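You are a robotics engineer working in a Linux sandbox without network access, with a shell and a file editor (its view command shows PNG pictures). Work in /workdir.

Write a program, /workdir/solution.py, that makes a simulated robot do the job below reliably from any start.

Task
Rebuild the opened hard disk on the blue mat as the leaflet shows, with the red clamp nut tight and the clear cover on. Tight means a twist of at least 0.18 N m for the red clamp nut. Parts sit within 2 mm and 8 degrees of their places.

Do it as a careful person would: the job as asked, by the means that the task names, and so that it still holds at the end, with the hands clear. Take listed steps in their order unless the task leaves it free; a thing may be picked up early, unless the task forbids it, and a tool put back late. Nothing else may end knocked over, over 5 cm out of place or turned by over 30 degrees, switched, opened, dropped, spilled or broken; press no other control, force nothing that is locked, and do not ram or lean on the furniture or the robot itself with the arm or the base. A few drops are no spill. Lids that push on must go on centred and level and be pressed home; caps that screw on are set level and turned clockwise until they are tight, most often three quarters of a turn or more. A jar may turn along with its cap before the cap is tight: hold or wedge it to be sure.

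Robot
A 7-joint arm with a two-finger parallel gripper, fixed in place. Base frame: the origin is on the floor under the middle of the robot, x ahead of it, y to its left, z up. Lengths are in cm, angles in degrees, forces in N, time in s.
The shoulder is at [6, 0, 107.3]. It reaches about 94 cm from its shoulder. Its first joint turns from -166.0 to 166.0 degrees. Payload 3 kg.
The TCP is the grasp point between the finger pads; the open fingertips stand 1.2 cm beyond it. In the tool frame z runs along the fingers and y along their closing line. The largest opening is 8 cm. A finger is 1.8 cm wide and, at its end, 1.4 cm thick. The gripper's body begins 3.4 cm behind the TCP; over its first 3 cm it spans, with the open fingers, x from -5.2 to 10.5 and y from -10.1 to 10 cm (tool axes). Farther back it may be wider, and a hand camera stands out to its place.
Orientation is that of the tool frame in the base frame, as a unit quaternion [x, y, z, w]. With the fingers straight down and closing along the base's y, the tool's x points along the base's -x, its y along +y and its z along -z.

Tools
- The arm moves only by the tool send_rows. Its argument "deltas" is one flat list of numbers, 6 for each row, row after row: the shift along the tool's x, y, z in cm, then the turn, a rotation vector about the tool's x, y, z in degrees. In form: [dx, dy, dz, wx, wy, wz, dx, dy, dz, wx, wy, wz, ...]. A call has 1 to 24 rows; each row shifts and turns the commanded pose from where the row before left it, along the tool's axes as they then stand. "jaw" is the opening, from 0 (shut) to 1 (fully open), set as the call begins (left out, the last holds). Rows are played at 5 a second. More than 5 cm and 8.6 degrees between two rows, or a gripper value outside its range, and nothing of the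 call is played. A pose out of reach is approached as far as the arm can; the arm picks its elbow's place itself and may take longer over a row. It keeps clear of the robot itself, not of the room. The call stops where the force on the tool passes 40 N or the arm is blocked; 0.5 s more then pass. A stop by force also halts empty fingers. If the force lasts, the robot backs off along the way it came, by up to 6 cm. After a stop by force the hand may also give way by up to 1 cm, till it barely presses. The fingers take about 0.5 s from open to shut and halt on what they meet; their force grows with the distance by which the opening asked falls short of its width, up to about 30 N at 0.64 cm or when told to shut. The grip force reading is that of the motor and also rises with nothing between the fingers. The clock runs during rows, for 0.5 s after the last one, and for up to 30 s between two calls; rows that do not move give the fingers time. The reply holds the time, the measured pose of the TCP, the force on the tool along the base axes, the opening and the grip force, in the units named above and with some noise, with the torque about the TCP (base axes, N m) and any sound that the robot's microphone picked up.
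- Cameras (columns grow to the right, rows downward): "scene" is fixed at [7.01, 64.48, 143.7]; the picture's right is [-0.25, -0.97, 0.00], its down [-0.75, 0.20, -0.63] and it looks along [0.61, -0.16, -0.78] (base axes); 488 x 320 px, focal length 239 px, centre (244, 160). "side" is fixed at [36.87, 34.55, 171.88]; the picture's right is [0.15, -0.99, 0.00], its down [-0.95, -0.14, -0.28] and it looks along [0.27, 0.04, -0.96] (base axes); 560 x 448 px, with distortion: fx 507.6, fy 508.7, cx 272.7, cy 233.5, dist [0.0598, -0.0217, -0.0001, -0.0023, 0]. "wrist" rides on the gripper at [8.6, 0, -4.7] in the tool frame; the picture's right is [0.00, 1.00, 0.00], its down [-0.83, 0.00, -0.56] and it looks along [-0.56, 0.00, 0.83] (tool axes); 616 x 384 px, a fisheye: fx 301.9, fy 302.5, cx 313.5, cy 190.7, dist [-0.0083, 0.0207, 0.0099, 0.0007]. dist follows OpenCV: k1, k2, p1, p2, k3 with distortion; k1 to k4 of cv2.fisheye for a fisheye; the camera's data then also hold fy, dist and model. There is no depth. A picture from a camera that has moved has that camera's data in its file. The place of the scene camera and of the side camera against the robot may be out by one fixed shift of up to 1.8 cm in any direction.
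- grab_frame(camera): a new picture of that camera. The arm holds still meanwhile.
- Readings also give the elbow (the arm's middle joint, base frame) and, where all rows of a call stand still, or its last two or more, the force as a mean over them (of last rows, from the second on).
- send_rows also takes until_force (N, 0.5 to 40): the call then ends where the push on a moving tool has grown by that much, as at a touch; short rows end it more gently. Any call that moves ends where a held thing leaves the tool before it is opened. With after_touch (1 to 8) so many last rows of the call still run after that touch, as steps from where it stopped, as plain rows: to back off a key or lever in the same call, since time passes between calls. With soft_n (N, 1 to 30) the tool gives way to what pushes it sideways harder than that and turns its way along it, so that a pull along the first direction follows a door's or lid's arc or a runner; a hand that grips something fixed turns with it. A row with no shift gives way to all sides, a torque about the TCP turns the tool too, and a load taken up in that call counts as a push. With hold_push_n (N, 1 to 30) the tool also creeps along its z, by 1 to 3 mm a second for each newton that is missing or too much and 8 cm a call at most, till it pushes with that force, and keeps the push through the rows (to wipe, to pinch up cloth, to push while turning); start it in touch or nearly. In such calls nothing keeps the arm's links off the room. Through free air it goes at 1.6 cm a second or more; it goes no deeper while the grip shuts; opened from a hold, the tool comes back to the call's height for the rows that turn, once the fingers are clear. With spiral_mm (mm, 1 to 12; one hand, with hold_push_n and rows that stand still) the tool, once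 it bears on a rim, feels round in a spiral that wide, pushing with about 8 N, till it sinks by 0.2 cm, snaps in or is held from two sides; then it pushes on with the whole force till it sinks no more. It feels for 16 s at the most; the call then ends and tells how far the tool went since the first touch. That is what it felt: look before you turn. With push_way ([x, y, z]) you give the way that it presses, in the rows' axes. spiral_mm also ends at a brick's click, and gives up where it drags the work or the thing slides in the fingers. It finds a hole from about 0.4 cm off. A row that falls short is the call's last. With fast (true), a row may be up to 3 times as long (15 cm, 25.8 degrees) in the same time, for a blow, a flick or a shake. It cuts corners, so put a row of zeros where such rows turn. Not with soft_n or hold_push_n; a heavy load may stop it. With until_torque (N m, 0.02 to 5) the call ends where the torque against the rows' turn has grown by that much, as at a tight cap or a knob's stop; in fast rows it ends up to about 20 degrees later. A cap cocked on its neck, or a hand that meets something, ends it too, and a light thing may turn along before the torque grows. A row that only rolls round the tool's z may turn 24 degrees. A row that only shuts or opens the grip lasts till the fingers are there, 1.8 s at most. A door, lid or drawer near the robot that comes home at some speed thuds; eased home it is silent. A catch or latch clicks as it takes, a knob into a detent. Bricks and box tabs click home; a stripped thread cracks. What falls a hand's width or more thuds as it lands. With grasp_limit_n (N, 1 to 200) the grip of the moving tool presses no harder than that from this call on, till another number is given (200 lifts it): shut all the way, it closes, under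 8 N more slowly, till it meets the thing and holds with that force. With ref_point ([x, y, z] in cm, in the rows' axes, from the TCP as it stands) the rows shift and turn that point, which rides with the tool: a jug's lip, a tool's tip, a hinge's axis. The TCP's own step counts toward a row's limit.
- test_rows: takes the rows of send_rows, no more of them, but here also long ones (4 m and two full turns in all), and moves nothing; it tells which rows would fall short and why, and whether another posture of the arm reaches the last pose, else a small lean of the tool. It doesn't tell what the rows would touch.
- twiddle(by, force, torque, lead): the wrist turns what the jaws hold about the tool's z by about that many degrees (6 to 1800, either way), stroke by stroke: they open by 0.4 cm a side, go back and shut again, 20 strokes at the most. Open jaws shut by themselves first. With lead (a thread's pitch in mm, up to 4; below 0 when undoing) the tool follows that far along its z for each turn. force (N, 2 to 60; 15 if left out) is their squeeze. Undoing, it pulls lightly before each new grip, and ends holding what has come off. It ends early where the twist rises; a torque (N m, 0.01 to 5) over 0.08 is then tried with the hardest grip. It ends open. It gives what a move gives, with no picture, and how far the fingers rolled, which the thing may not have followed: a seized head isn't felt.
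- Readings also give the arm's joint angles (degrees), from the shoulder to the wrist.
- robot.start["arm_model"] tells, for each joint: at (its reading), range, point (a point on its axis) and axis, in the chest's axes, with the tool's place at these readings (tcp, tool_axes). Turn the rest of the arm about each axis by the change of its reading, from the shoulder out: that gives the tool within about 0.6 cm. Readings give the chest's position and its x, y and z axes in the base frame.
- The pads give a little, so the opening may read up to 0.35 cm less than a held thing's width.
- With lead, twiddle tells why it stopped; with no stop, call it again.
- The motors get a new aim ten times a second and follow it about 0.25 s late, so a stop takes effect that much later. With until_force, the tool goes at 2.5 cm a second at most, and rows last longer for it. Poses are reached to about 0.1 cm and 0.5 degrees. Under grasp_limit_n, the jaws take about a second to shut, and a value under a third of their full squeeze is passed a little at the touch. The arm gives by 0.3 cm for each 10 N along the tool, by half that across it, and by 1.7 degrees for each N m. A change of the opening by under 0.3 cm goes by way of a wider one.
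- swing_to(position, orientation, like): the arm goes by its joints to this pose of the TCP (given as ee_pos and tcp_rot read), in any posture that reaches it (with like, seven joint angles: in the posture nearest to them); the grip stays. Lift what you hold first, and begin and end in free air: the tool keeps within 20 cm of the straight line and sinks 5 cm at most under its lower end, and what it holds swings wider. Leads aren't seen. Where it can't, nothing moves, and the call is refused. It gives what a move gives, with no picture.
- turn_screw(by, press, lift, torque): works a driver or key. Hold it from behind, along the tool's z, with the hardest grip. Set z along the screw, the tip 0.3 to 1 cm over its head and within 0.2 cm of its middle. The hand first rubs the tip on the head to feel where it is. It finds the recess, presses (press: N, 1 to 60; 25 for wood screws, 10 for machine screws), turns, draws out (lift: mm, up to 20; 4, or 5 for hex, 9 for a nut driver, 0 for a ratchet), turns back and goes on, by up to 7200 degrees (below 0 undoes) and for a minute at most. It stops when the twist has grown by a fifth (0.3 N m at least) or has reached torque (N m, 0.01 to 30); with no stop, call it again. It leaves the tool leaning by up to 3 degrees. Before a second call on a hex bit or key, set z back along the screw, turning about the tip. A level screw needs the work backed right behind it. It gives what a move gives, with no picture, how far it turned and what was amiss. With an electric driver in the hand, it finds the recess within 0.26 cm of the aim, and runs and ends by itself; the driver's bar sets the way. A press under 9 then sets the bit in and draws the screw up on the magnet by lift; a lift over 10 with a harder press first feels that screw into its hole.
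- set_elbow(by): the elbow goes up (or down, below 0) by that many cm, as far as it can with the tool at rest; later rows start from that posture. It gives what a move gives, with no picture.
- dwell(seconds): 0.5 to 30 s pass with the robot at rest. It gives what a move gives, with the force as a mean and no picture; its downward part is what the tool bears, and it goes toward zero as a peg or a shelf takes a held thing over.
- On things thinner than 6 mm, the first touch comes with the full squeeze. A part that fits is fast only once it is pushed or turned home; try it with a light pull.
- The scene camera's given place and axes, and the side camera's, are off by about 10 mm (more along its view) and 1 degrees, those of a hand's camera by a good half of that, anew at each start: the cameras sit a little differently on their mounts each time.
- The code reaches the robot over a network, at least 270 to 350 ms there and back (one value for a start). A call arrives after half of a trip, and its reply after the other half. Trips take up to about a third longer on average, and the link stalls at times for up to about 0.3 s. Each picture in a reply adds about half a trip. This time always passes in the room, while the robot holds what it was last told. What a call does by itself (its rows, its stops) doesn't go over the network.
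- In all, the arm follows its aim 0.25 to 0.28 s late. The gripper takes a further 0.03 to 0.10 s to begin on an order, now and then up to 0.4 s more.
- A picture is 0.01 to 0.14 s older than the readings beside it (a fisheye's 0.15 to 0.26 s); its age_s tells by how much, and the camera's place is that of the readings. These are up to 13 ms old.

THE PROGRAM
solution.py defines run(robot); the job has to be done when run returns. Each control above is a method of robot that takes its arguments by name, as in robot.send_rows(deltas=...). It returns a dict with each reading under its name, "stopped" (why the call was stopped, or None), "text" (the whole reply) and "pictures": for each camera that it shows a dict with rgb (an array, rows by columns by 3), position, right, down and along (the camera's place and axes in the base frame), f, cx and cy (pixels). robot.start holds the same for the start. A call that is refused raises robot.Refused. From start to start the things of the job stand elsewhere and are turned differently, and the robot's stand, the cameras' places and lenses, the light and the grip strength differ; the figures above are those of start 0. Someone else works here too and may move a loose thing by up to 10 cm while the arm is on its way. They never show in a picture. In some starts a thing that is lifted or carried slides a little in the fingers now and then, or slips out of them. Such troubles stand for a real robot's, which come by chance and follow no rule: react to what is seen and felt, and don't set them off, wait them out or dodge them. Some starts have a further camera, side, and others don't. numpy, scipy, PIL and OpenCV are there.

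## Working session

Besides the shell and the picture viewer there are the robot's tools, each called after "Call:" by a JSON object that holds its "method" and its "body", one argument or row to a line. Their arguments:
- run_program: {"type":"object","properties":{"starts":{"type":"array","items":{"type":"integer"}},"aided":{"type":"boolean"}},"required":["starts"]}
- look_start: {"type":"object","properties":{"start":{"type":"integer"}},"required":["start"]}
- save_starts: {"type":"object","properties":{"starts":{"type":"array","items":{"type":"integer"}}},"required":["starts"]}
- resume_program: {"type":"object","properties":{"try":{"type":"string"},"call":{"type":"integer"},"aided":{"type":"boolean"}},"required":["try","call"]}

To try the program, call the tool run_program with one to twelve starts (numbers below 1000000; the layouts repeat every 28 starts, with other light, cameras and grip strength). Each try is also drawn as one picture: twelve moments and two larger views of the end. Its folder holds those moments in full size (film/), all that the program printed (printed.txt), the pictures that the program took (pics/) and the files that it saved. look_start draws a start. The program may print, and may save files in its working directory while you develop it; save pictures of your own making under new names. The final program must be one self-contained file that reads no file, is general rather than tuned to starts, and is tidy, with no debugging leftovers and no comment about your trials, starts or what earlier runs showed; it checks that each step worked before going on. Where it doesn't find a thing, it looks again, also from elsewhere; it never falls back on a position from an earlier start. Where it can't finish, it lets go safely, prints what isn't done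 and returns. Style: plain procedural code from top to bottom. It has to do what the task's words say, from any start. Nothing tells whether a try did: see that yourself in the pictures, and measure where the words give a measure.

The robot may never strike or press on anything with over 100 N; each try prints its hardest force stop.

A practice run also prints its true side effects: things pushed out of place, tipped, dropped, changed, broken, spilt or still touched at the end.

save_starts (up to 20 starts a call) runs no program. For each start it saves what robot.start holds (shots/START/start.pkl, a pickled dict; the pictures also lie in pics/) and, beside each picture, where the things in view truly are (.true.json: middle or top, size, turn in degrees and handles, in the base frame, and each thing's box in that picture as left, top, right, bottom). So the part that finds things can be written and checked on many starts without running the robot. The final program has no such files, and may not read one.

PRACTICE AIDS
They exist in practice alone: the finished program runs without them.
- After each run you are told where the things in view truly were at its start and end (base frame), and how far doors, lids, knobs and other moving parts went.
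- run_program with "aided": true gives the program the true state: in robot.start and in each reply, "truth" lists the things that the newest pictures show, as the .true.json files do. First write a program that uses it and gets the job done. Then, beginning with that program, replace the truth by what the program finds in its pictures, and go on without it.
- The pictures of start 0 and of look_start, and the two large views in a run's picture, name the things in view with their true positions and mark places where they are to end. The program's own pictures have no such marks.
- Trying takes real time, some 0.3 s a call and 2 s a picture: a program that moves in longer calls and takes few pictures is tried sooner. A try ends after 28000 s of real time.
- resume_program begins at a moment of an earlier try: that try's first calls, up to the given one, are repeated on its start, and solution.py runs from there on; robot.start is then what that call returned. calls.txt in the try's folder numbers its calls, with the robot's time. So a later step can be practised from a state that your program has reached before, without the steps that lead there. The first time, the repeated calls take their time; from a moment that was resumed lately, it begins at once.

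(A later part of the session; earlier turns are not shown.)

Call:
{"method": "run_program", "body": {
  "starts": [449,452,455,457,459,461,464,468,471,473],
  "aided": false
}}

```text
start 449: the program ran to its end; ended at 863 s after 387 calls; force stops 0; side effects: none; picture: runs/046_start449/film.png
truly, at the start (base frame, cm): platter middle [46.2, 64.1, 77.3], turned -47.0 degrees; spacer ring middle [46.4, 47.3, 77.2], turned -54.0 degrees; platter middle [39.2, 57.6, 77.3], turned -47.0 degrees; spacer ring middle [41.6, 43.8, 77.2], turned -54.0 degrees; platter middle [32.3, 51.2, 77.3], turned -47.0 degrees; orange head ramp middle [58.0, 10.7, 75.9], turned 113.0 degrees; silver magnet yoke middle [59.1, 21.1, 77.1], turned -49.0 degrees; head stack middle [53.7, 25.9, 75.9], turned -137.0 degrees; blue magnet yoke middle [61.8, 18.0, 76.9], turned -49.0 degrees; white air filter middle [81.1, 34.6, 76.0], turned -171.0 degrees; clear service cover middle [72.9, 26.7, 77.3], turned 122.0 degrees; red clamp nut middle [36.9, 40.3, 77.4], turned -54.0 degrees; parts board middle [62.9, 16.8, 76.4], turned -49.0 degrees; ring board middle [41.6, 43.8, 76.2], turned -54.0 degrees
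truly, at the end (base frame, cm): platter middle [55.8, 43.5, 77.8], turned 47.0 degrees; spacer ring middle [55.8, 43.5, 77.6], turned 60.0 degrees; platter middle [55.8, 43.5, 77.3], turned -63.0 degrees; spacer ring middle [55.8, 43.5, 77.0], turned -68.0 degrees; platter middle [55.8, 43.5, 76.8], turned -54.0 degrees; orange head ramp middle [53.9, 39.9, 77.0], turned -17.0 degrees; silver magnet yoke middle [60.5, 38.0, 76.8], turned -17.0 degrees; head stack middle [57.7, 38.8, 77.3], turned -17.0 degrees; blue magnet yoke middle [60.5, 37.9, 77.4], turned -17.0 degrees; white air filter middle [63.0, 40.7, 77.1], turned 135.0 degrees; clear service cover middle [57.7, 41.4, 79.0], turned 135.0 degrees; red clamp nut middle [55.8, 43.5, 78.3], turned -93.0 degrees; ring board middle [41.6, 43.8, 76.2], turned -54.0 degrees; leaflet middle [83.6, 57.0, 88.3], turned -45.0 degrees; parts board middle [62.9, 16.8, 76.4], turned -49.0 degrees; platter board middle [39.2, 57.6, 76.4], turned -47.0 degrees
All parts are fitted, the nut is tight and the cover is on.

start 452: the program ran to its end; ended at 931 s after 432 calls; force stops 0; side effects: none; picture: runs/046_start452/film.png
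truly, at the start (base frame, cm): platter middle [46.1, 63.8, 77.3], turned -47.0 degrees; spacer ring middle [43.6, 49.4, 77.2], turned -44.0 degrees; platter middle [39.2, 57.2, 77.3], turned -47.0 degrees; spacer ring middle [39.5, 45.2, 77.2], turned -44.0 degrees; platter middle [32.3, 50.7, 77.3], turned -47.0 degrees; orange head ramp middle [45.7, 39.3, 75.9], turned -96.0 degrees; silver magnet yoke middle [51.8, 25.3, 77.1], turned -54.0 degrees; head stack middle [61.1, 12.1, 76.2], turned -70.0 degrees; blue magnet yoke middle [54.3, 21.9, 76.9], turned -54.0 degrees; white air filter middle [65.6, 50.3, 76.0], turned 84.0 degrees; clear service cover middle [74.5, 26.7, 77.3], turned 157.0 degrees; red clamp nut middle [35.4, 40.9, 77.4], turned -44.0 degrees; parts board middle [55.2, 20.6, 76.4], turned -54.0 degrees; brass chip shield middle [82.9, 4.1, 76.9], turned -45.0 degrees
truly, at the end (base frame, cm): platter middle [55.8, 43.5, 77.8], turned 150.0 degrees; spacer ring middle [55.8, 43.5, 77.6], turned 153.0 degrees; platter middle [55.8, 43.5, 77.3], turned -64.0 degrees; spacer ring middle [55.8, 43.5, 77.0], turned -56.0 degrees; platter middle [55.8, 43.5, 76.8], turned -62.0 degrees; orange head ramp middle [53.9, 39.9, 77.0], turned -17.0 degrees; silver magnet yoke middle [60.5, 37.9, 76.8], turned -17.0 degrees; head stack middle [57.7, 38.8, 77.3], turned -16.0 degrees; blue magnet yoke middle [60.5, 37.9, 77.4], turned -17.0 degrees; white air filter middle [63.0, 40.7, 77.1], turned 135.0 degrees; clear service cover middle [57.6, 41.4, 79.0], turned 135.0 degrees; red clamp nut middle [55.8, 43.5, 78.3], turned -174.0 degrees; ring board middle [39.5, 45.2, 76.2], turned -44.0 degrees; parts board middle [55.2, 20.6, 76.4],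 turned -54.0 degrees; platter board middle [39.2, 57.2, 76.4], turned -47.0 degrees; leaflet middle [79.6, 64.7, 88.3], turned -48.0 degrees
All parts are fitted, the nut is tight and the cover is on.

start 455: the program ran to its end; ended at 584 s after 539 calls; force stops 0; side effects: none; picture: runs/046_start455/film.png
truly, at the start (base frame, cm): platter middle [6.6, 78.9, 77.3], turned 3.0 degrees; spacer ring middle [17.2, 69.9, 77.2], turned 16.0 degrees; platter middle [7.1, 69.5, 77.3], turned 3.0 degrees; spacer ring middle [18.8, 64.2, 77.2], turned 16.0 degrees; platter middle [7.7, 60.0, 77.3], turned 3.0 degrees; orange head ramp middle [36.1, 59.9, 75.9], turned 63.0 degrees; silver magnet yoke middle [46.7, 56.9, 77.1], turned 3.0 degrees; head stack middle [59.3, 55.3, 76.5], turned -125.0 degrees; blue magnet yoke middle [50.9, 57.1, 76.9], turned 3.0 degrees; white air filter middle [29.4, 61.7, 76.0], turned 41.0 degrees; clear service cover middle [52.7, 71.2, 77.3], turned -174.0 degrees; red clamp nut middle [20.4, 58.6, 77.4], turned 16.0 degrees; black fan middle [-17.0, 56.5, 78.2], turned 10.0 degrees; purple cache battery middle [-9.0, 56.5, 77.3], turned -12.0 degrees; thumb nut middle [-32.5, 55.0, 76.2], turned 0.0 degrees
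truly, at the end (base frame, cm): platter middle [6.6, 78.9, 77.3], turned 3.0 degrees; spacer ring middle [17.2, 69.9, 77.2], turned 16.0 degrees; platter middle [7.1, 69.5, 77.3], turned 3.0 degrees; spacer ring middle [18.8, 64.2, 77.2], turned 16.0 degrees; platter middle [7.7, 60.0, 77.3], turned 3.0 degrees; orange head ramp middle [36.1, 59.9, 75.9], turned 63.0 degrees; silver magnet yoke middle [46.7, 56.9, 77.1], turned 3.0 degrees; head stack middle [59.3, 55.3, 76.5], turned -125.0 degrees; blue magnet yoke middle [50.9, 57.1, 76.9], turned 3.0 degrees; white air filter middle [29.4, 61.7, 76.0], turned 41.0 degrees; clear service cover middle [52.7, 71.2, 77.3], turned -174.0 degrees; red clamp nut middle [20.4, 58.6, 77.4], turned 16.0 degrees; purple cache battery middle [-9.0, 56.5, 77.3], turned -12.0 degrees; black fan middle [-17.0, 56.5, 78.2], turned 10.0 degrees; orange boot stick middle [-10.1, 68.4, 78.2], turned 0.0 degrees; platter board middle [7.1, 69.5, 76.4], turned 3.0 degrees
Not fitted: orange ramp, platter, spacer ring, platter, spacer ring, platter, red clamp nut, silver yoke, head stack, blue yoke, white filter, clear cover

start 457: the program ran to its end; ended at 804 s after 396 calls; force stops 0; side effects: none; picture: runs/046_start457/film.png
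truly, at the start (base frame, cm): platter middle [17.4, 64.5, 77.3], turned 0.0 degrees; spacer ring middle [27.6, 56.6, 77.2], turned 7.0 degrees; platter middle [17.3, 55.0, 77.3], turned 0.0 degrees; spacer ring middle [28.3, 50.7, 77.2], turned 7.0 degrees; platter middle [17.3, 45.5, 77.3], turned 0.0 degrees; orange head ramp middle [37.5, 43.9, 75.9], turned -18.0 degrees; silver magnet yoke middle [51.0, 44.7, 77.1], turned 9.0 degrees; head stack middle [56.6, 38.2, 76.0], turned -52.0 degrees; blue magnet yoke middle [55.1, 45.4, 76.9], turned 9.0 degrees; white air filter middle [30.2, 74.1, 76.0], turned -75.0 degrees; clear service cover middle [63.5, 64.5, 77.3], turned -160.0 degrees; red clamp nut middle [28.9, 44.9, 77.4], turned 7.0 degrees; platter board middle [17.3, 55.0, 76.4], turned 0.0 degrees; ring board middle [28.3, 50.7, 76.2], turned 7.0 degrees; purple cache battery middle [1.0, 46.5, 77.3], turned -12.0 degrees; orange boot stick middle [-0.1, 58.4, 78.2], turned 0.0 degrees
truly, at the end (base frame, cm): platter middle [38.7, 60.2, 77.8], turned 73.0 degrees; spacer ring middle [38.7, 60.2, 77.6], turned 117.0 degrees; platter middle [38.7, 60.2, 77.3], turned 8.0 degrees; spacer ring middle [38.7, 60.2, 77.0], turned -4.0 degrees; platter middle [38.7, 60.2, 76.8], turned 17.0 degrees; orange head ramp middle [39.9, 56.3, 77.0], turned 28.0 degrees; silver magnet yoke middle [46.0, 59.6, 76.8], turned 28.0 degrees; head stack middle [43.4, 58.2, 77.3], turned 28.0 degrees; blue magnet yoke middle [46.0, 59.6, 77.4], turned 28.0 degrees; white air filter middle [45.7, 63.3, 77.1], turned 0.0 degrees; clear service cover middle [41.5, 60.0, 79.0], turned -180.0 degrees; red clamp nut middle [38.7, 60.2, 78.3], turned -68.0 degrees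; ring board middle [28.3, 50.7, 76.2], turned 7.0 degrees; parts board middle [56.7, 45.7, 76.4], turned 9.0 degrees; leaflet middle [36.7, 89.3, 88.3], turned 3.0 degrees; platter board middle [17.3, 55.0, 76.4], turned 0.0 degrees
All parts are fitted, the nut is tight and the cover is on.

start 459: the program ran to its end; ended at 881 s after 425 calls; force stops 0; side effects: none; picture: runs/046_start459/film.png
truly, at the start (base frame, cm): platter middle [44.5, 62.9, 77.3], turned -45.0 degrees; spacer ring middle [55.8, 57.6, 77.2], turned -44.0 degrees; platter middle [37.8, 56.2, 77.3], turned -45.0 degrees; spacer ring middle [51.7, 53.4, 77.2], turned -44.0 degrees; platter middle [31.1, 49.5, 77.3], turned -45.0 degrees; orange head ramp middle [30.7, 40.0, 75.9], turned -141.0 degrees; silver magnet yoke middle [57.1, 25.2, 77.1], turned -49.0 degrees; head stack middle [58.8, 12.1, 76.0], turned -162.0 degrees; blue magnet yoke middle [59.8, 22.1, 76.9], turned -49.0 degrees; white air filter middle [59.2, 52.4, 76.0], turned 99.0 degrees; clear service cover middle [81.2, 25.1, 77.3], turned -117.0 degrees; red clamp nut middle [47.6, 49.2, 77.4], turned -44.0 degrees; parts board middle [60.9, 20.9, 76.4], turned -49.0 degrees
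truly, at the end (base frame, cm): platter middle [55.8, 43.5, 77.8], turned -23.0 degrees; spacer ring middle [55.8, 43.5, 77.6], turned 15.0 degrees; platter middle [55.8, 43.5, 77.3], turned -94.0 degrees; spacer ring middle [55.8, 43.5, 77.0], turned -57.0 degrees; platter middle [55.8, 43.5, 76.8], turned -61.0 degrees; orange head ramp middle [53.9, 40.0, 77.0], turned -18.0 degrees; silver magnet yoke middle [60.5, 37.9, 76.8], turned -17.0 degrees; head stack middle [57.7, 38.8, 77.3], turned -17.0 degrees; blue magnet yoke middle [60.5, 37.9, 77.4], turned -17.0 degrees; white air filter middle [62.9, 40.7, 77.1], turned 134.0 degrees; clear service cover middle [57.6, 41.3, 79.0], turned -45.0 degrees; red clamp nut middle [55.8, 43.5, 78.3], turned -83.0 degrees; ring board middle [51.7, 53.4, 76.2], turned -44.0 degrees; parts board middle [60.9, 20.9, 76.4], turned -49.0 degrees; platter board middle [37.8, 56.2, 76.4], turned -45.0 degrees; leaflet middle [82.9, 59.1, 88.3], turned -53.0 degrees
All parts are fitted, the nut is tight and the cover is on.

start 461: the program ran to its end; ended at 877 s after 405 calls; force stops 0; side effects: none; picture: runs/046_start461/film.png
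truly, at the start (base frame, cm): platter middle [43.7, 62.7, 77.3], turned -45.0 degrees; spacer ring middle [56.0, 58.3, 77.2], turned -41.0 degrees; platter middle [36.9, 56.0, 77.3], turned -45.0 degrees; spacer ring middle [52.2, 53.8, 77.2], turned -41.0 degrees; platter middle [30.2, 49.4, 77.3], turned -45.0 degrees; orange head ramp middle [51.2, 17.3, 75.9], turned 154.0 degrees; silver magnet yoke middle [56.0, 26.6, 77.1], turned -53.0 degrees; head stack middle [67.2, 35.0, 75.9], turned 51.0 degrees; blue magnet yoke middle [58.5, 23.2, 76.9], turned -53.0 degrees; white air filter middle [45.6, 34.8, 76.0], turned -109.0 degrees; clear service cover middle [79.8, 24.4, 77.3], turned 103.0 degrees; red clamp nut middle [48.3, 49.4, 77.4], turned -41.0 degrees; platter board middle [36.9, 56.0, 76.4], turned -45.0 degrees; ring board middle [52.2, 53.8, 76.2], turned -41.0 degrees; parts board middle [59.5, 21.9, 76.4], turned -53.0 degrees; purple cache battery middle [19.4, 60.5, 77.3], turned -57.0 degrees
truly, at the end (base frame, cm): platter middle [55.8, 43.5, 77.8], turned 152.0 degrees; spacer ring middle [55.8, 43.5, 77.6], turned 151.0 degrees; platter middle [55.8, 43.5, 77.3], turned -68.0 degrees; spacer ring middle [55.8, 43.5, 77.0], turned -50.0 degrees; platter middle [55.8, 43.5, 76.8], turned -61.0 degrees; orange head ramp middle [53.9, 39.9, 77.0], turned -18.0 degrees; silver magnet yoke middle [60.5, 38.0, 76.8], turned -17.0 degrees; head stack middle [57.7, 38.8, 77.3], turned -18.0 degrees; blue magnet yoke middle [60.5, 37.9, 77.4], turned -17.0 degrees; white air filter middle [62.9, 40.7, 77.1], turned 135.0 degrees; clear service cover middle [57.7, 41.3, 79.0], turned 135.0 degrees; red clamp nut middle [55.8, 43.5, 78.3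], turned -164.0 degrees; ring board middle [52.2, 53.8, 76.2], turned -41.0 degrees; parts board middle [59.5, 21.9, 76.4], turned -53.0 degrees; platter board middle [36.9, 56.0, 76.4], turned -45.0 degrees; leaflet middle [79.4, 60.7, 88.3], turned -46.0 degrees
All parts are fitted, the nut is tight and the cover is on.

start 464: the program ran to its end; ended at 766 s after 366 calls; force stops 0; side effects: none; picture: runs/046_start464/film.png
truly, at the start (base frame, cm): platter middle [48.1, 59.4, 77.3], turned -45.0 degrees; spacer ring middle [53.4, 47.6, 77.2], turned -45.0 degrees; platter middle [41.4, 52.7, 77.3], turned -45.0 degrees; spacer ring middle [49.2, 43.4, 77.2], turned -45.0 degrees; platter middle [34.6, 46.0, 77.3], turned -45.0 degrees; orange head ramp middle [26.8, 44.0, 75.9], turned -71.0 degrees; silver magnet yoke middle [63.6, 17.1, 77.1], turned -44.0 degrees; head stack middle [57.1, 22.2, 75.9], turned -150.0 degrees; blue magnet yoke middle [66.6, 14.2, 76.9], turned -44.0 degrees; white air filter middle [79.0, 37.4, 76.0], turned -122.0 degrees; clear service cover middle [79.7, 24.5, 77.3], turned 137.0 degrees; red clamp nut middle [45.0, 39.3, 77.4], turned -45.0 degrees; purple cache battery middle [23.0, 56.9, 77.3], turned -57.0 degrees; black fan middle [17.3, 62.6, 78.2], turned -35.0 degrees; platter board middle [41.4, 52.7, 76.4], turned -45.0 degrees; ring board middle [49.2, 43.4, 76.2], turned -45.0 degrees
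truly, at the end (base frame, cm): platter middle [59.3, 40.0, 77.8], turned 177.0 degrees; spacer ring middle [59.4, 40.0, 77.6], turned -177.0 degrees; platter middle [59.3, 39.9, 77.3], turned -79.0 degrees; spacer ring middle [59.3, 40.0, 77.0], turned -55.0 degrees; platter middle [59.3, 39.9, 76.8], turned -53.0 degrees; orange head ramp middle [57.4, 36.4, 77.0], turned -17.0 degrees; silver magnet yoke middle [64.0, 34.4, 76.8], turned -18.0 degrees; head stack middle [61.2, 35.2, 77.3], turned -17.0 degrees; blue magnet yoke middle [64.0, 34.4, 77.4], turned -17.0 degrees; white air filter middle [66.5, 37.2, 77.1], turned -46.0 degrees; clear service cover middle [61.2, 37.9, 79.0], turned 135.0 degrees; red clamp nut middle [59.3, 40.0, 78.3], turned -105.0 degrees; ring board middle [49.2, 43.4, 76.2], turned -45.0 degrees; platter board middle [41.4, 52.7, 76.4], turned -45.0 degrees; parts board middle [67.8, 13.1, 76.4], turned -44.0 degrees; leaflet middle [86.9, 57.5, 88.3], turned -41.0 degrees
All parts are fitted, the nut is tight and the cover is on.

start 468: the program ran to its end; ended at 774 s after 375 calls; force stops 0; side effects: none; picture: runs/046_start468/film.png
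truly, at the start (base frame, cm): platter middle [51.6, 62.9, 77.3], turned -45.0 degrees; spacer ring middle [62.1, 57.8, 77.2], turned -43.0 degrees; platter middle [44.9, 56.2, 77.3], turned -45.0 degrees; spacer ring middle [58.0, 53.5, 77.2], turned -43.0 degrees; platter middle [38.2, 49.5, 77.3], turned -45.0 degrees; orange head ramp middle [49.8, 40.5, 75.9], turned 146.0 degrees; silver magnet yoke middle [66.4, 22.9, 77.1], turned -45.0 degrees; head stack middle [63.7, 14.5, 75.9], turned -103.0 degrees; blue magnet yoke middle [69.4, 19.9, 76.9], turned -45.0 degrees; white air filter middle [61.4, 31.2, 76.0], turned 15.0 degrees; clear service cover middle [82.1, 28.3, 77.3], turned -9.0 degrees; red clamp nut middle [54.0, 49.2, 77.4], turned -43.0 degrees; platter board middle [44.9, 56.2, 76.4], turned -45.0 degrees
truly, at the end (base frame, cm): platter middle [62.8, 43.5, 77.8], turned -104.0 degrees; spacer ring middle [62.9, 43.5, 77.6], turned -39.0 degrees; platter middle [62.9, 43.5, 77.3], turned -53.0 degrees; spacer ring middle [62.9, 43.5, 77.0], turned -51.0 degrees; platter middle [62.9, 43.5, 76.8], turned -52.0 degrees; orange head ramp middle [60.9, 40.0, 77.0], turned -17.0 degrees; silver magnet yoke middle [67.6, 37.9, 76.8], turned -17.0 degrees; head stack middle [64.8, 38.8, 77.3], turned -16.0 degrees; blue magnet yoke middle [67.6, 37.9, 77.4], turned -17.0 degrees; white air filter middle [70.0, 40.7, 77.1], turned -44.0 degrees; clear service cover middle [64.7, 41.4, 79.0], turned -45.0 degrees; red clamp nut middle [62.9, 43.5, 78.3], turned -126.0 degrees; ring board middle [58.0, 53.5, 76.2], turned -43.0 degrees; parts board middle [70.5, 18.8, 76.4], turned -45.0 degrees; platter board middle [44.9, 56.2, 76.4],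 turned -45.0 degrees; leaflet middle [87.6, 64.3, 88.3], turned -48.0 degrees
All parts are fitted, the nut is tight and the cover is on.

start 471: the program ran to its end; ended at 924 s after 437 calls; force stops 0; side effects: none; picture: runs/046_start471/film.png
truly, at the start (base frame, cm): platter middle [53.0, 57.5, 77.3], turned -43.0 degrees; spacer ring middle [59.0, 50.5, 77.2], turned -45.0 degrees; platter middle [46.6, 50.6, 77.3], turned -43.0 degrees; spacer ring middle [54.8, 46.3, 77.2], turned -45.0 degrees; platter middle [40.2, 43.6, 77.3], turned -43.0 degrees; orange head ramp middle [60.0, 31.4, 75.9], turned 105.0 degrees; silver magnet yoke middle [69.2, 17.6, 77.1], turned -17.0 degrees; head stack middle [68.1, 34.5, 77.1], turned 118.0 degrees; blue magnet yoke middle [73.2, 16.4, 76.9], turned -17.0 degrees; white air filter middle [63.7, 48.4, 76.0], turned 45.0 degrees; clear service cover middle [85.7, 28.8, 77.3], turned -49.0 degrees; red clamp nut middle [50.6, 42.2, 77.4], turned -45.0 degrees; parts board middle [74.8, 16.0, 76.4], turned -17.0 degrees
truly, at the end (base frame, cm): platter middle [66.4, 39.9, 77.8], turned 137.0 degrees; spacer ring middle [66.4, 39.9, 77.6], turned 106.0 degrees; platter middle [66.4, 40.0, 77.3], turned -132.0 degrees; spacer ring middle [66.4, 40.0, 77.0], turned -60.0 degrees; platter middle [66.4, 39.9, 76.8], turned -47.0 degrees; orange head ramp middle [64.5, 36.4, 77.0], turned -17.0 degrees; silver magnet yoke middle [71.1, 34.4, 76.8], turned -17.0 degrees; head stack middle [68.3, 35.2, 77.3], turned -17.0 degrees; blue magnet yoke middle [71.1, 34.4, 77.4], turned -17.0 degrees; white air filter middle [73.5, 37.2, 77.1], turned 135.0 degrees; clear service cover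 middle [68.2, 37.9, 79.0], turned -45.0 degrees; red clamp nut middle [66.4, 40.0, 78.3], turned 170.0 degrees; ring board middle [54.8, 46.3, 76.2], turned -45.0 degrees; parts board middle [74.8, 16.0, 76.4], turned -17.0 degrees; platter board middle [46.6, 50.5, 76.4], turned -43.0 degrees; leaflet middle [92.0, 56.1, 88.3], turned -43.0 degrees
All parts are fitted, the nut is tight and the cover is on.

start 473: the program ran to its end; ended at 860 s after 433 calls; force stops 0; side effects: none; picture: runs/046_start473/film.png
truly, at the start (base frame, cm): platter middle [56.9, 61.2, 77.3], turned -45.0 degrees; spacer ring middle [61.1, 49.4, 77.2], turned -46.0 degrees; platter middle [50.2, 54.4, 77.3], turned -45.0 degrees; spacer ring middle [56.8, 45.4, 77.2], turned -46.0 degrees; platter middle [43.5, 47.7, 77.3], turned -45.0 degrees; orange head ramp middle [56.1, 24.4, 75.9], turned -133.0 degrees; silver magnet yoke middle [65.4, 21.0, 77.1], turned -42.0 degrees; head stack middle [88.9, 14.2, 75.9], turned -166.0 degrees; blue magnet yoke middle [68.6, 18.2, 76.9], turned -42.0 degrees; white air filter middle [80.6, 11.3, 76.0], turned -119.0 degrees; clear service cover middle [82.9, 28.1, 77.3], turned -154.0 degrees; red clamp nut middle [52.6, 41.3, 77.4], turned -46.0 degrees; purple cache battery middle [30.1, 56.9, 77.3], turned -57.0 degrees; black fan middle [24.4, 62.6, 78.2], turned -35.0 degrees; orange boot stick middle [37.7, 66.1, 78.2], turned -45.0 degrees; platter board middle [50.2, 54.4, 76.4], turned -45.0 degrees
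truly, at the end (base frame, cm): platter middle [66.4, 40.0, 77.8], turned 159.0 degrees; spacer ring middle [66.4, 40.0, 77.6], turned 147.0 degrees; platter middle [66.4, 39.9, 77.3], turned -121.0 degrees; spacer ring middle [66.4, 40.0, 77.0], turned -55.0 degrees; platter middle [66.4, 39.9, 76.8], turned -49.0 degrees; orange head ramp middle [64.5, 36.4, 77.0], turned -17.0 degrees; silver magnet yoke middle [71.1, 34.4, 76.8], turned -17.0 degrees; head stack middle [68.3, 35.2, 77.3], turned -16.0 degrees; blue magnet yoke middle [71.1, 34.4, 77.4], turned 163.0 degrees; white air filter middle [73.5, 37.2, 77.1], turned -44.0 degrees; clear service cover middle [68.3, 37.8, 79.0], turned -45.0 degrees; red clamp nut middle [66.4, 40.0, 78.3], turned -145.0 degrees; ring board middle [56.8, 45.4, 76.2], turned -46.0 degrees; parts board middle [69.8, 17.2, 76.4], turned -42.0 degrees; leaflet middle [95.3, 54.5, 88.3], turned -42.0 degrees; platter board middle [50.2, 54.4, 76.4], turned -45.0 degrees
All parts are fitted, the nut is tight and the cover is on.
```

View /workdir/runs/046_start455/film.png

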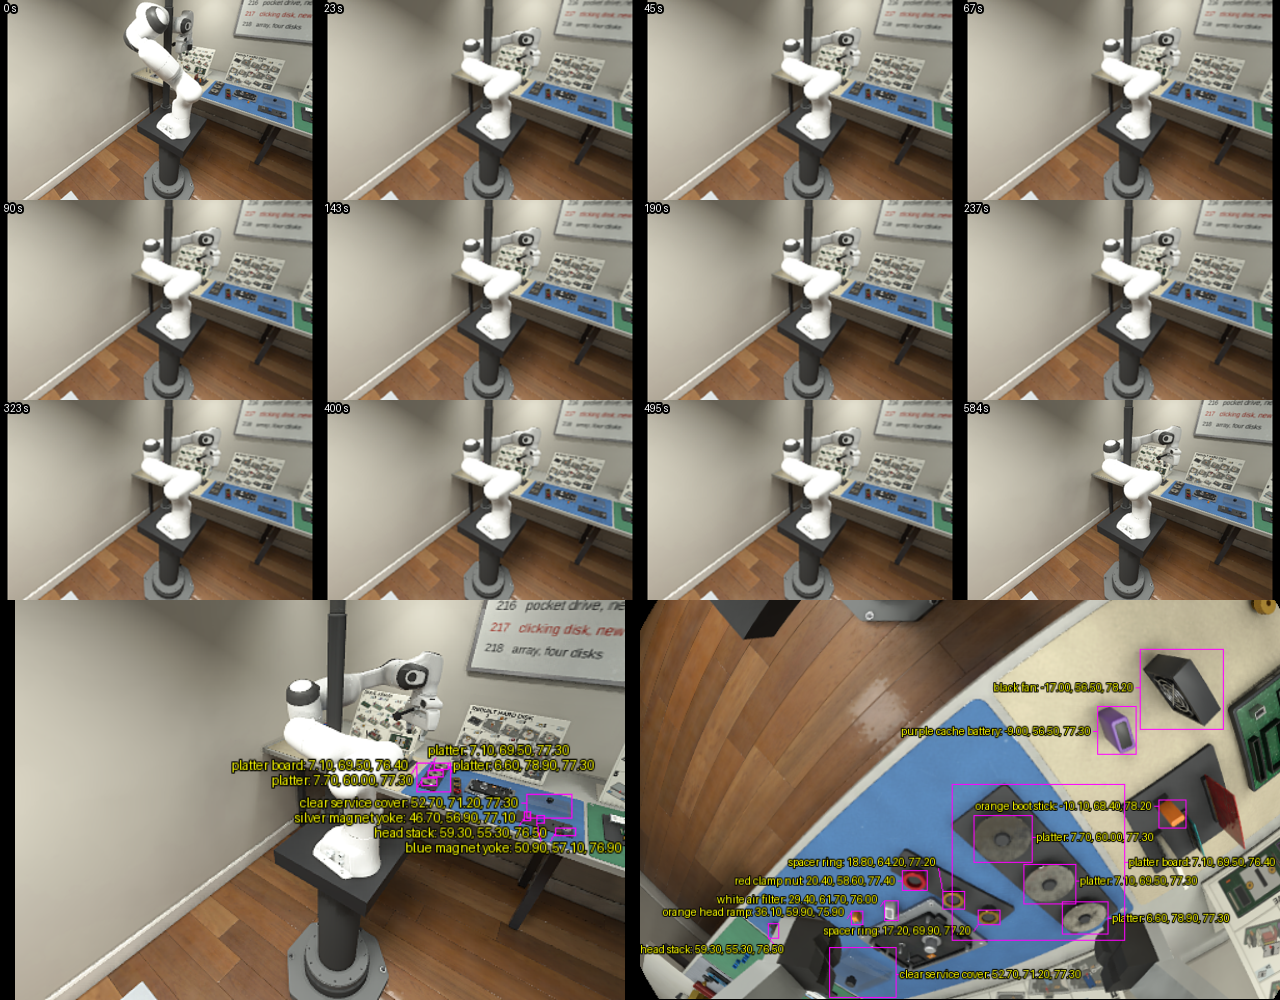

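```bash
cd /workdir && ls runs/046_start455 runs/046_start455/pics | head -30; ls runs/046_start455/pics | wc -l; sed -n 1,110p runs/046_start455/calls.txt | cut -c1-200; cat src/x_debug.py; cat tmp/mont.py; ls tmp
```

```text
runs/046_start455:
calls.txt
film
film.png
pics
printed.txt
solution.py

runs/046_start455/pics:
000_scene.json
000_scene.png
000_side.json
000_side.png
000_wrist.json
000_wrist.png
009_wrist.json
009_wrist.png
019_wrist.json
019_wrist.png
028_wrist.json
028_wrist.png
037_wrist.json
037_wrist.png
046_wrist.json
046_wrist.png
056_wrist.json
056_wrist.png
065_wrist.json
065_wrist.png
075_wrist.json
130
1 2.9 s send_rows
2 4.8 s send_rows
3 5.8 s send_rows
4 6.8 s send_rows
5 8.4 s dwell
6 9.4 s send_rows
7 9.7 s grab_frame
8 10.9 s send_rows
9 11.9 s send_rows
10 12.9 s send_rows
11 13.9 s send_rows
12 15.5 s dwell
13 16.5 s send_rows
14 16.8 s grab_frame
15 18.0 s send_rows
16 19.0 s send_rows
17 20.0 s send_rows
18 21.0 s send_rows
19 22.6 s dwell
20 23.6 s send_rows
21 23.9 s grab_frame
22 25.1 s send_rows
23 26.1 s send_rows
24 27.1 s send_rows
25 28.1 s send_rows
26 29.7 s dwell
27 30.7 s send_rows
28 31.0 s grab_frame
29 32.2 s send_rows
30 33.2 s send_rows
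31 34.2 s send_rows
32 35.2 s send_rows
33 36.8 s dwell
34 37.8 s send_rows
35 38.1 s grab_frame
36 39.3 s send_rows
37 40.3 s send_rows
38 41.3 s send_rows
39 42.3 s send_rows
40 43.9 s dwell
41 45.0 s send_rows
42 45.3 s grab_frame
43 48.6 s send_rows
44 49.6 s send_rows
45 50.6 s send_rows
46 51.6 s send_rows
47 53.2 s dwell
48 54.2 s send_rows
49 54.5 s grab_frame
50 55.7 s send_rows
51 56.7 s send_rows
52 57.7 s send_rows
53 58.8 s send_rows
54 60.4 s dwell
55 61.4 s send_rows
56 61.6 s grab_frame
57 62.8 s send_rows
58 63.8 s send_rows
59 64.8 s send_rows
60 65.8 s send_rows
61 67.4 s dwell
62 68.4 s send_rows
63 68.7 s grab_frame
64 69.9 s send_rows
65 70.9 s send_rows
66 72.0 s send_rows
67 73.0 s send_rows
68 74.5 s dwell
69 75.5 s send_rows
70 75.9 s grab_frame
71 77.0 s send_rows
72 78.1 s send_rows
73 79.1 s send_rows
74 80.1 s send_rows
75 81.7 s dwell
76 82.7 s send_rows
77 83.0 s grab_frame
78 84.2 s send_rows
79 85.2 s send_rows
80 86.2 s send_rows
81 87.2 s send_rows
82 88.8 s dwell
83 89.8 s send_rows
84 90.1 s grab_frame
85 91.3 s send_rows
86 92.3 s send_rows
87 93.3 s send_rows
88 94.3 s send_rows
89 96.0 s dwell
90 97.0 s send_rows
91 97.3 s grab_frame
92 98.5 s send_rows
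93 99.5 s send_rows
94 100.6 s send_rows
95 101.5 s send_rows
96 103.2 s dwell
97 104.2 s send_rows
98 104.5 s grab_frame
99 135.6 s send_rows
100 136.6 s send_rows
101 137.6 s send_rows
102 138.6 s send_rows
103 140.2 s dwell
104 141.2 s send_rows
105 141.5 s grab_frame
106 142.8 s send_rows
107 143.8 s send_rows
108 144.8 s send_rows
109 145.8 s send_rows
110 147.4 s dwell

import pickle, time
DEBUG = dict(log=[], t0=time.time(), lines=[], robot=None, last={})
TRUTH = {"orange ramp": "orange head ramp", "silver yoke": "silver magnet yoke", "blue yoke": "blue magnet yoke", "white filter": "white air filter", "clear cover": "clear service cover"}
def plain(x):
    if isinstance(x, dict): return {k: (v["name"] if k == "model" and isinstance(v, dict) else plain(v)) for k, v in x.items() if k not in ("views", "view", "reference", "imprint")}
    if isinstance(x, (list, tuple)): return [plain(v) for v in x]
    return x
def fmt(a, n=2): return "[" + " ".join(f"{x:.{n}f}" for x in np.ravel(a)) + "]"
def true_grip(grip):
    DEBUG["log"].append(dict(tag="grip", items=[plain(grip)], step=STATE.get("step"), model=grip["imprint"]["name"]))
    model = grip["imprint"]; p, R = held_pose(grip); c = p + R @ [-0.88 * (model["name"] == "head stack"), 0, model["height"] / 2]
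    ts = [t for t in DEBUG["last"].get("truth") or [] if t["name"] == TRUTH.get(model["name"], model["name"])]
    if not ts: return ""
    t = min(ts, key=lambda t: np.linalg.norm(np.array(t["centre"]) - c))
    return "TRUE " + fmt((np.array(t["centre"]) - c) @ STATE["R"]) + f" tilt {t['tilt'] - tilt_of(R):.0f}"
def show_plan(pl):
    DEBUG["log"].append(dict(tag="planned", items=[plain(pl)], step=STATE.get("step")))
    g = pl['grip']; p, R = tool_for(pl['pick']['pose'], g); p2, R2 = tool_for(pl['place']['pose'], g)
    return '%s %s %.1f(%.1f %.1f %.1f) w%.1f L%.2f lean %d/%d tilt %d' % (pl['place']['pose']['model']['name'][:5], 'fit' if pl['place']['pose']['depth'] else 'MOVE', pl['cost'], g['cost'], pl['pick']['cost'], pl['place']['cost'], g['width'], pl['place']['left'], tilt_of(-R), tilt_of(-R2), tilt_of(pl['place']['pose']['R']))
def log(tag, *items):
    r = STATE["reply"]; text = ""
    if len(items) == 2 and isinstance(items[0], dict):
        a, b = items
        text = f"q {a['support']:.2f}*{a['colour']:.2f} "
        ts = [t for t in DEBUG["last"].get("truth") or [] if t["name"] == TRUTH.get(a["model"]["name"], a["model"]["name"])]
        if ts:
            c = middle_of(a) - 0.88 * a["R"][:, 0] * (a["model"] is HEAD); t = min(ts, key=lambda t: np.linalg.norm(t["centre"] - c))
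            if np.linalg.norm(t["centre"] - c) > 0.25 or abs(t["tilt"] - tilt_of(a["R"])) > 3 or t["tilt"] > 3: text += f"TRUE {fmt(t['centre'] - c, 1)} z {t['centre'][2]} tilt {t['tilt']}/{tilt_of(a['R']):.0f} "
        text += "d " + fmt((a["p"] - b["p"]) @ STATE["drive"]["R"]) + " r " + fmt(Rotation.from_matrix(b["R"].T @ a["R"]).as_rotvec(degrees=True), 0)
    elif items: text = " ".join(fmt(i) if isinstance(i, np.ndarray) else str(plain(i)) for i in items)
    extra = [l for l in r["text"].split("\n") if l.split(":")[0] not in ("clock", "ee_pos", "tcp_rot", "force", "mean force", "ft_torque", "finger_gap", "grip_force", "joint angles", "elbow", "chest position", "chest axes", "joints allow a turn about the tool's z of", "truth") and not l.startswith("stopped in")]
    line = f"{r['clock']:.0f} #{DEBUG.get('calls')} p{sum('raw' in e for e in DEBUG['log'])-1} {str(STATE.get('step'))[:8]}: {tag} {text}" + (f" gap {r['finger_gap']} F {fmt(r.get('mean force') or r['force'], 1)} " if tag in ("gripped", "missed", "lowered", "lost", "carried") else " ") + " ".join(x[:160] for x in extra)
    DEBUG["lines"].append(line); DEBUG["log"].append(dict(tag=tag, items=plain(items), step=STATE.get("step"), loose=plain(STATE["loose"]) if tag in ("found", "searched", "plan", "no plan") else None, fitted=plain(STATE["fitted"]) if tag in ("plan", "no plan", "searched") else None))
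    open("log.txt", "a").write(line + "\n")
_snap = snap
def snap(robot):
    view = _snap(robot); r = DEBUG["last"]; raw = dict(r["pictures"]["wrist"]); raw["rgb"] = cv2.imencode(".png", raw["rgb"])[1]
    DEBUG["log"].append(dict(raw=raw, truth=r.get("truth"), last={k: v for k, v in STATE["reply"].items() if k not in ("pictures", "truth")}, step=STATE.get("step")))
    return view
class Spy:
    def __init__(self, robot): self.robot = robot; self.start = robot.start; self.Refused = robot.Refused; DEBUG["calls"] = 0
    def __getattr__(self, name):
        def call(**k):
            r = getattr(self.robot, name)(**k); DEBUG["last"] = r; DEBUG["calls"] += 1
            sound = [l for l in r.get("text", "").split("\n") if l.startswith("sound") or "heard" in l]
            if (r.get("stopped") and name != "twiddle") or sound: open("log.txt", "a").write(f"   #{DEBUG['calls']} {name} {str(r['stopped']).split(';')[0][:120].replace('the force on the tool changed by as much as was asked', 'FORCE')} at {r['ee_pos']} F {r['force']} gap {r['finger_gap']} {sound or ''}\n")
            return r
        return call
_run = run
def run(robot):
    try: _run(Spy(robot))
    finally:
        pickle.dump(dict(log=DEBUG["log"], state=plain({k: v for k, v in STATE.items() if k != "reply"})), open("data.pkl", "wb"))
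        print("real", round(time.time() - DEBUG["t0"]), "clock", STATE["reply"]["clock"])
import sys,glob,cv2,numpy as np,os
d=sys.argv[1]; idx=[int(x) for x in sys.argv[2].split(',')]; cols=int(sys.argv[3]) if len(sys.argv)>3 else 4
fs=sorted([f for f in glob.glob(d+'/pics/*_wrist.png') if not os.path.basename(f).startswith('000')],key=lambda f:int(os.path.basename(f).split('_')[0]))
ims=[]
for i in idx:
    im=cv2.imread(fs[i-1])[40:384,120:510].copy(); cv2.putText(im,str(i),(5,20),0,0.7,(0,255,255),2); ims.append(im)
while len(ims)%cols: ims.append(ims[0]*0)
cv2.imwrite('tmp/m.png',np.vstack([np.hstack(ims[i:i+cols]) for i in range(0,len(ims),cols)]))
a.png
a1.py
ba0.py
ba1.py
c_models_old.py
cal0.pkl
cam.py
cmp.py
e1.py
e2.py
e3.py
e4.py
ed.py
env.py
env17.py
filt.png
final_039.py
final_046.py
hub.png
ins.pkl
j.npy
layouts.pkl
lg.sh
lib0.py
lib1.py
loose59.pkl
loose60.pkl
loose62.pkl
loose63.pkl
loose65.pkl
loose66.pkl
loose69.pkl
loose70.pkl
loose77.pkl
loose79.pkl
loose81.pkl
lst.py
m.png
m0.py
m1.py
m2.png
m2.py
mc1.txt
mc1b.txt
mc2.txt
mc2b.txt
mont.py
o.py
o0.txt
o1.txt
o2.txt
piv.png
q.py
ramp.png
sets.pkl
smoke.py
src_017
src_025
src_031
src_033
src_034
src_035
src_039
src_046
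t.py
t1.png
t1.py
t10.py
t11.py
t12.py
t13.py
t14.py
t15.py
t16.py
t17.py
t18.py
t19.py
t2.py
t20.py
t21.py
t22.py
t23.py
t3.py
t30.py
t31.py
t32.py
t32b.py
t33.py
t34.py
t4.png
t4.py
t40.py
t41.py
t42.py
t43.py
t44.py
t45.py
t46.py
t47.py
t48.py
t49.py
t5.png
t5.py
t50.py
t51.py
t52.py
t53.py
t54.py
t55.py
t56.py
t57.py
t58.py
t59.py
t6.py
t60.py
t61.py
t62.py
t63.py
t64.py
t65.py
t66.py
t67.py
t68.py
t69.py
t7.py
t70.py
t71.py
t72.py
t73.py
t74.py
t75.py
t76.py
t77.py
t78.py
t79.py
t8.py
t80.py
t81.py
t82.py
t83.py
t84.py
t85.py
t86.py
t87.py
t88.py
t89.py
t9.png
t9.py
v.py
v2.py
v3.py
v4.py
v5.py
x1.py
x2.py
```

```bash
cd /workdir && ls runs/046_start455/film; python3 - <<'E'
import cv2,glob,numpy as np,json
fs=sorted(glob.glob('runs/046_start455/film/*.png'))
ims=[cv2.imread(f) for f in (fs[0],fs[1])]
print([i.shape for i in ims])
cv2.imwrite('tmp/m.png',np.hstack(ims))
for n in ('000_scene','000_side','000_wrist','009_wrist','019_wrist'):
    print(n,open(f'runs/046_start455/pics/{n}.json').read()[:400])
E
cat src/x_resume.py | head -30; cat build.sh final.sh; ls shots | head -50
```

```text
00_0s.png
01_23s.png
02_45s.png
03_67s.png
04_90s.png
05_143s.png
06_190s.png
07_237s.png
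08_323s.png
09_400s.png
10_495s.png
11_584s.png
[(400, 640, 3), (400, 640, 3)]
000_scene {"position": [38.35, -62.78, 144.46], "right": [0.802, 0.5973, 0.0], "down": [0.3261, -0.4378, -0.8378], "along": [-0.5005, 0.6719, -0.5459], "f": 235.1, "cx": 244.0, "cy": 160.0, "age_s": 0.115}
000_side {"position": [18.69, 47.72, 183.18], "right": [0.7518, -0.6593, 0.0], "down": [-0.6442, -0.7346, -0.2128], "along": [0.1403, 0.16, -0.9771], "f": 609.3, "cx": 272.7, "cy": 233.5, "fy": 610.6, "dist": [0.0598, -0.0217, -0.0001, -0.0023, 0], "model": "radial", "age_s": 0.112}
000_wrist {"position": [-23.11, 36.5, 115.56], "right": [0.0004, 1.0, 0.0002], "down": [0.8267, -0.0005, 0.5626], "along": [0.5626, -0.0, -0.8267], "f": 301.9, "cx": 313.5, "cy": 190.7, "fy": 302.5, "dist": [-0.0083, 0.0207, 0.0099, 0.0007], "model": "fisheye", "age_s": 0.194}
009_wrist {"position": [-4.57, 42.39, 106.2], "right": [-0.7673, 0.6369, -0.0745], "down": [0.5302, 0.6955, 0.4849], "along": [0.3606, 0.3325, -0.8715], "f": 301.9, "cx": 313.5, "cy": 190.7, "fy": 302.5, "dist": [-0.0083, 0.0207, 0.0099, 0.0007], "model": "fisheye", "age_s": 0.197}
019_wrist {"position": [-4.57, 42.39, 106.2], "right": [-0.7673, 0.6369, -0.0745], "down": [0.5302, 0.6955, 0.4849], "along": [0.3606, 0.3326, -0.8715], "f": 301.9, "cx": 313.5, "cy": 190.7, "fy": 302.5, "dist": [-0.0083, 0.0207, 0.0099, 0.0007], "model": "fisheye", "age_s": 0.19}

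_spot_parts = spot_parts
def spot_parts(views, near=None):
    if not STATE["fitted"]:
        STATE["fitted"] = [seat_for(*s) for s in ALL[:8]]; STATE["fitted"][6]["p"][2] -= 0.28
    _spot_parts(views, near)
ALL = STEPS; STEPS = STEPS[8:9]
_find_workplace = find_workplace
def find_workplace(robot):
    rise(robot, 14, 3)
    move(robot, np.array([40.5, 23.4, 100.0]), attitude(30))
    robot.start = dict(robot.start, pictures={c: robot.grab_frame(camera=c)["pictures"][c] for c in ("scene", "wrist")})
    ok = _find_workplace(robot)
    pickle.dump(plain({k: v for k, v in STATE.items() if k != "reply"}), open("state.pkl", "wb"))
    return ok
#!/bin/sh
cd /workdir; cat src/[a-p]_*.py $1 > solution.py; python3 -c "import ast;ast.parse(open('/workdir/solution.py').read())" && wc -l solution.py
#!/bin/sh
cd /workdir; cat src/[a-p]_*.py | grep -v '^ *log(' | grep -v 'STATE\["step"\]' > solution.py; python3 -c "import ast;ast.parse(open('/workdir/solution.py').read())" && wc -l solution.py && md5sum solution.py
0
1
10
11
12
13
14
15
16
17
18
19
2
20
21
22
23
24
25
26
27
3
4
5
6
7
8
9
```

View /workdir/tmp/m.png

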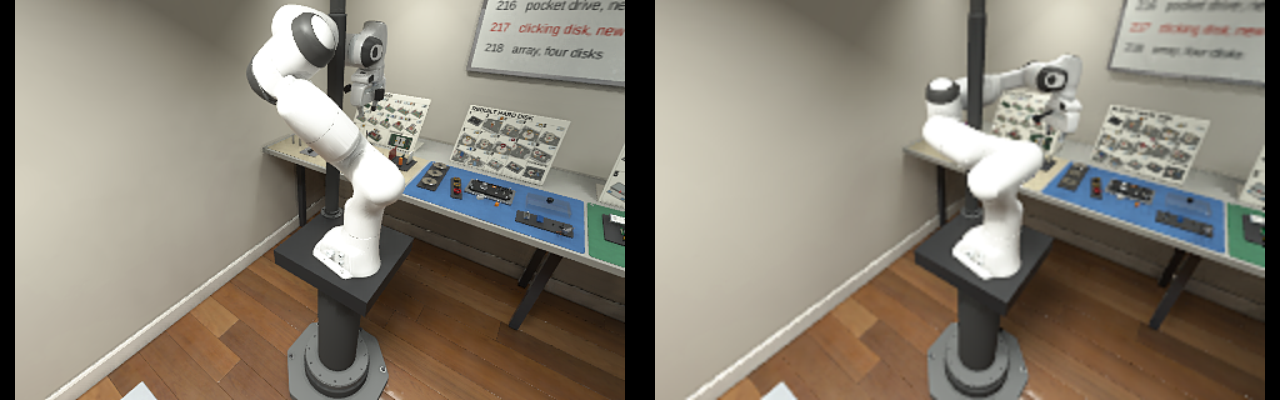

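Call:
{"method": "save_starts", "body": {
  "starts": [455]
}}

```text
shots/455: start.pkl, pics/000_scene.true.json, pics/000_wrist.true.json, pics/000_side.true.json
```

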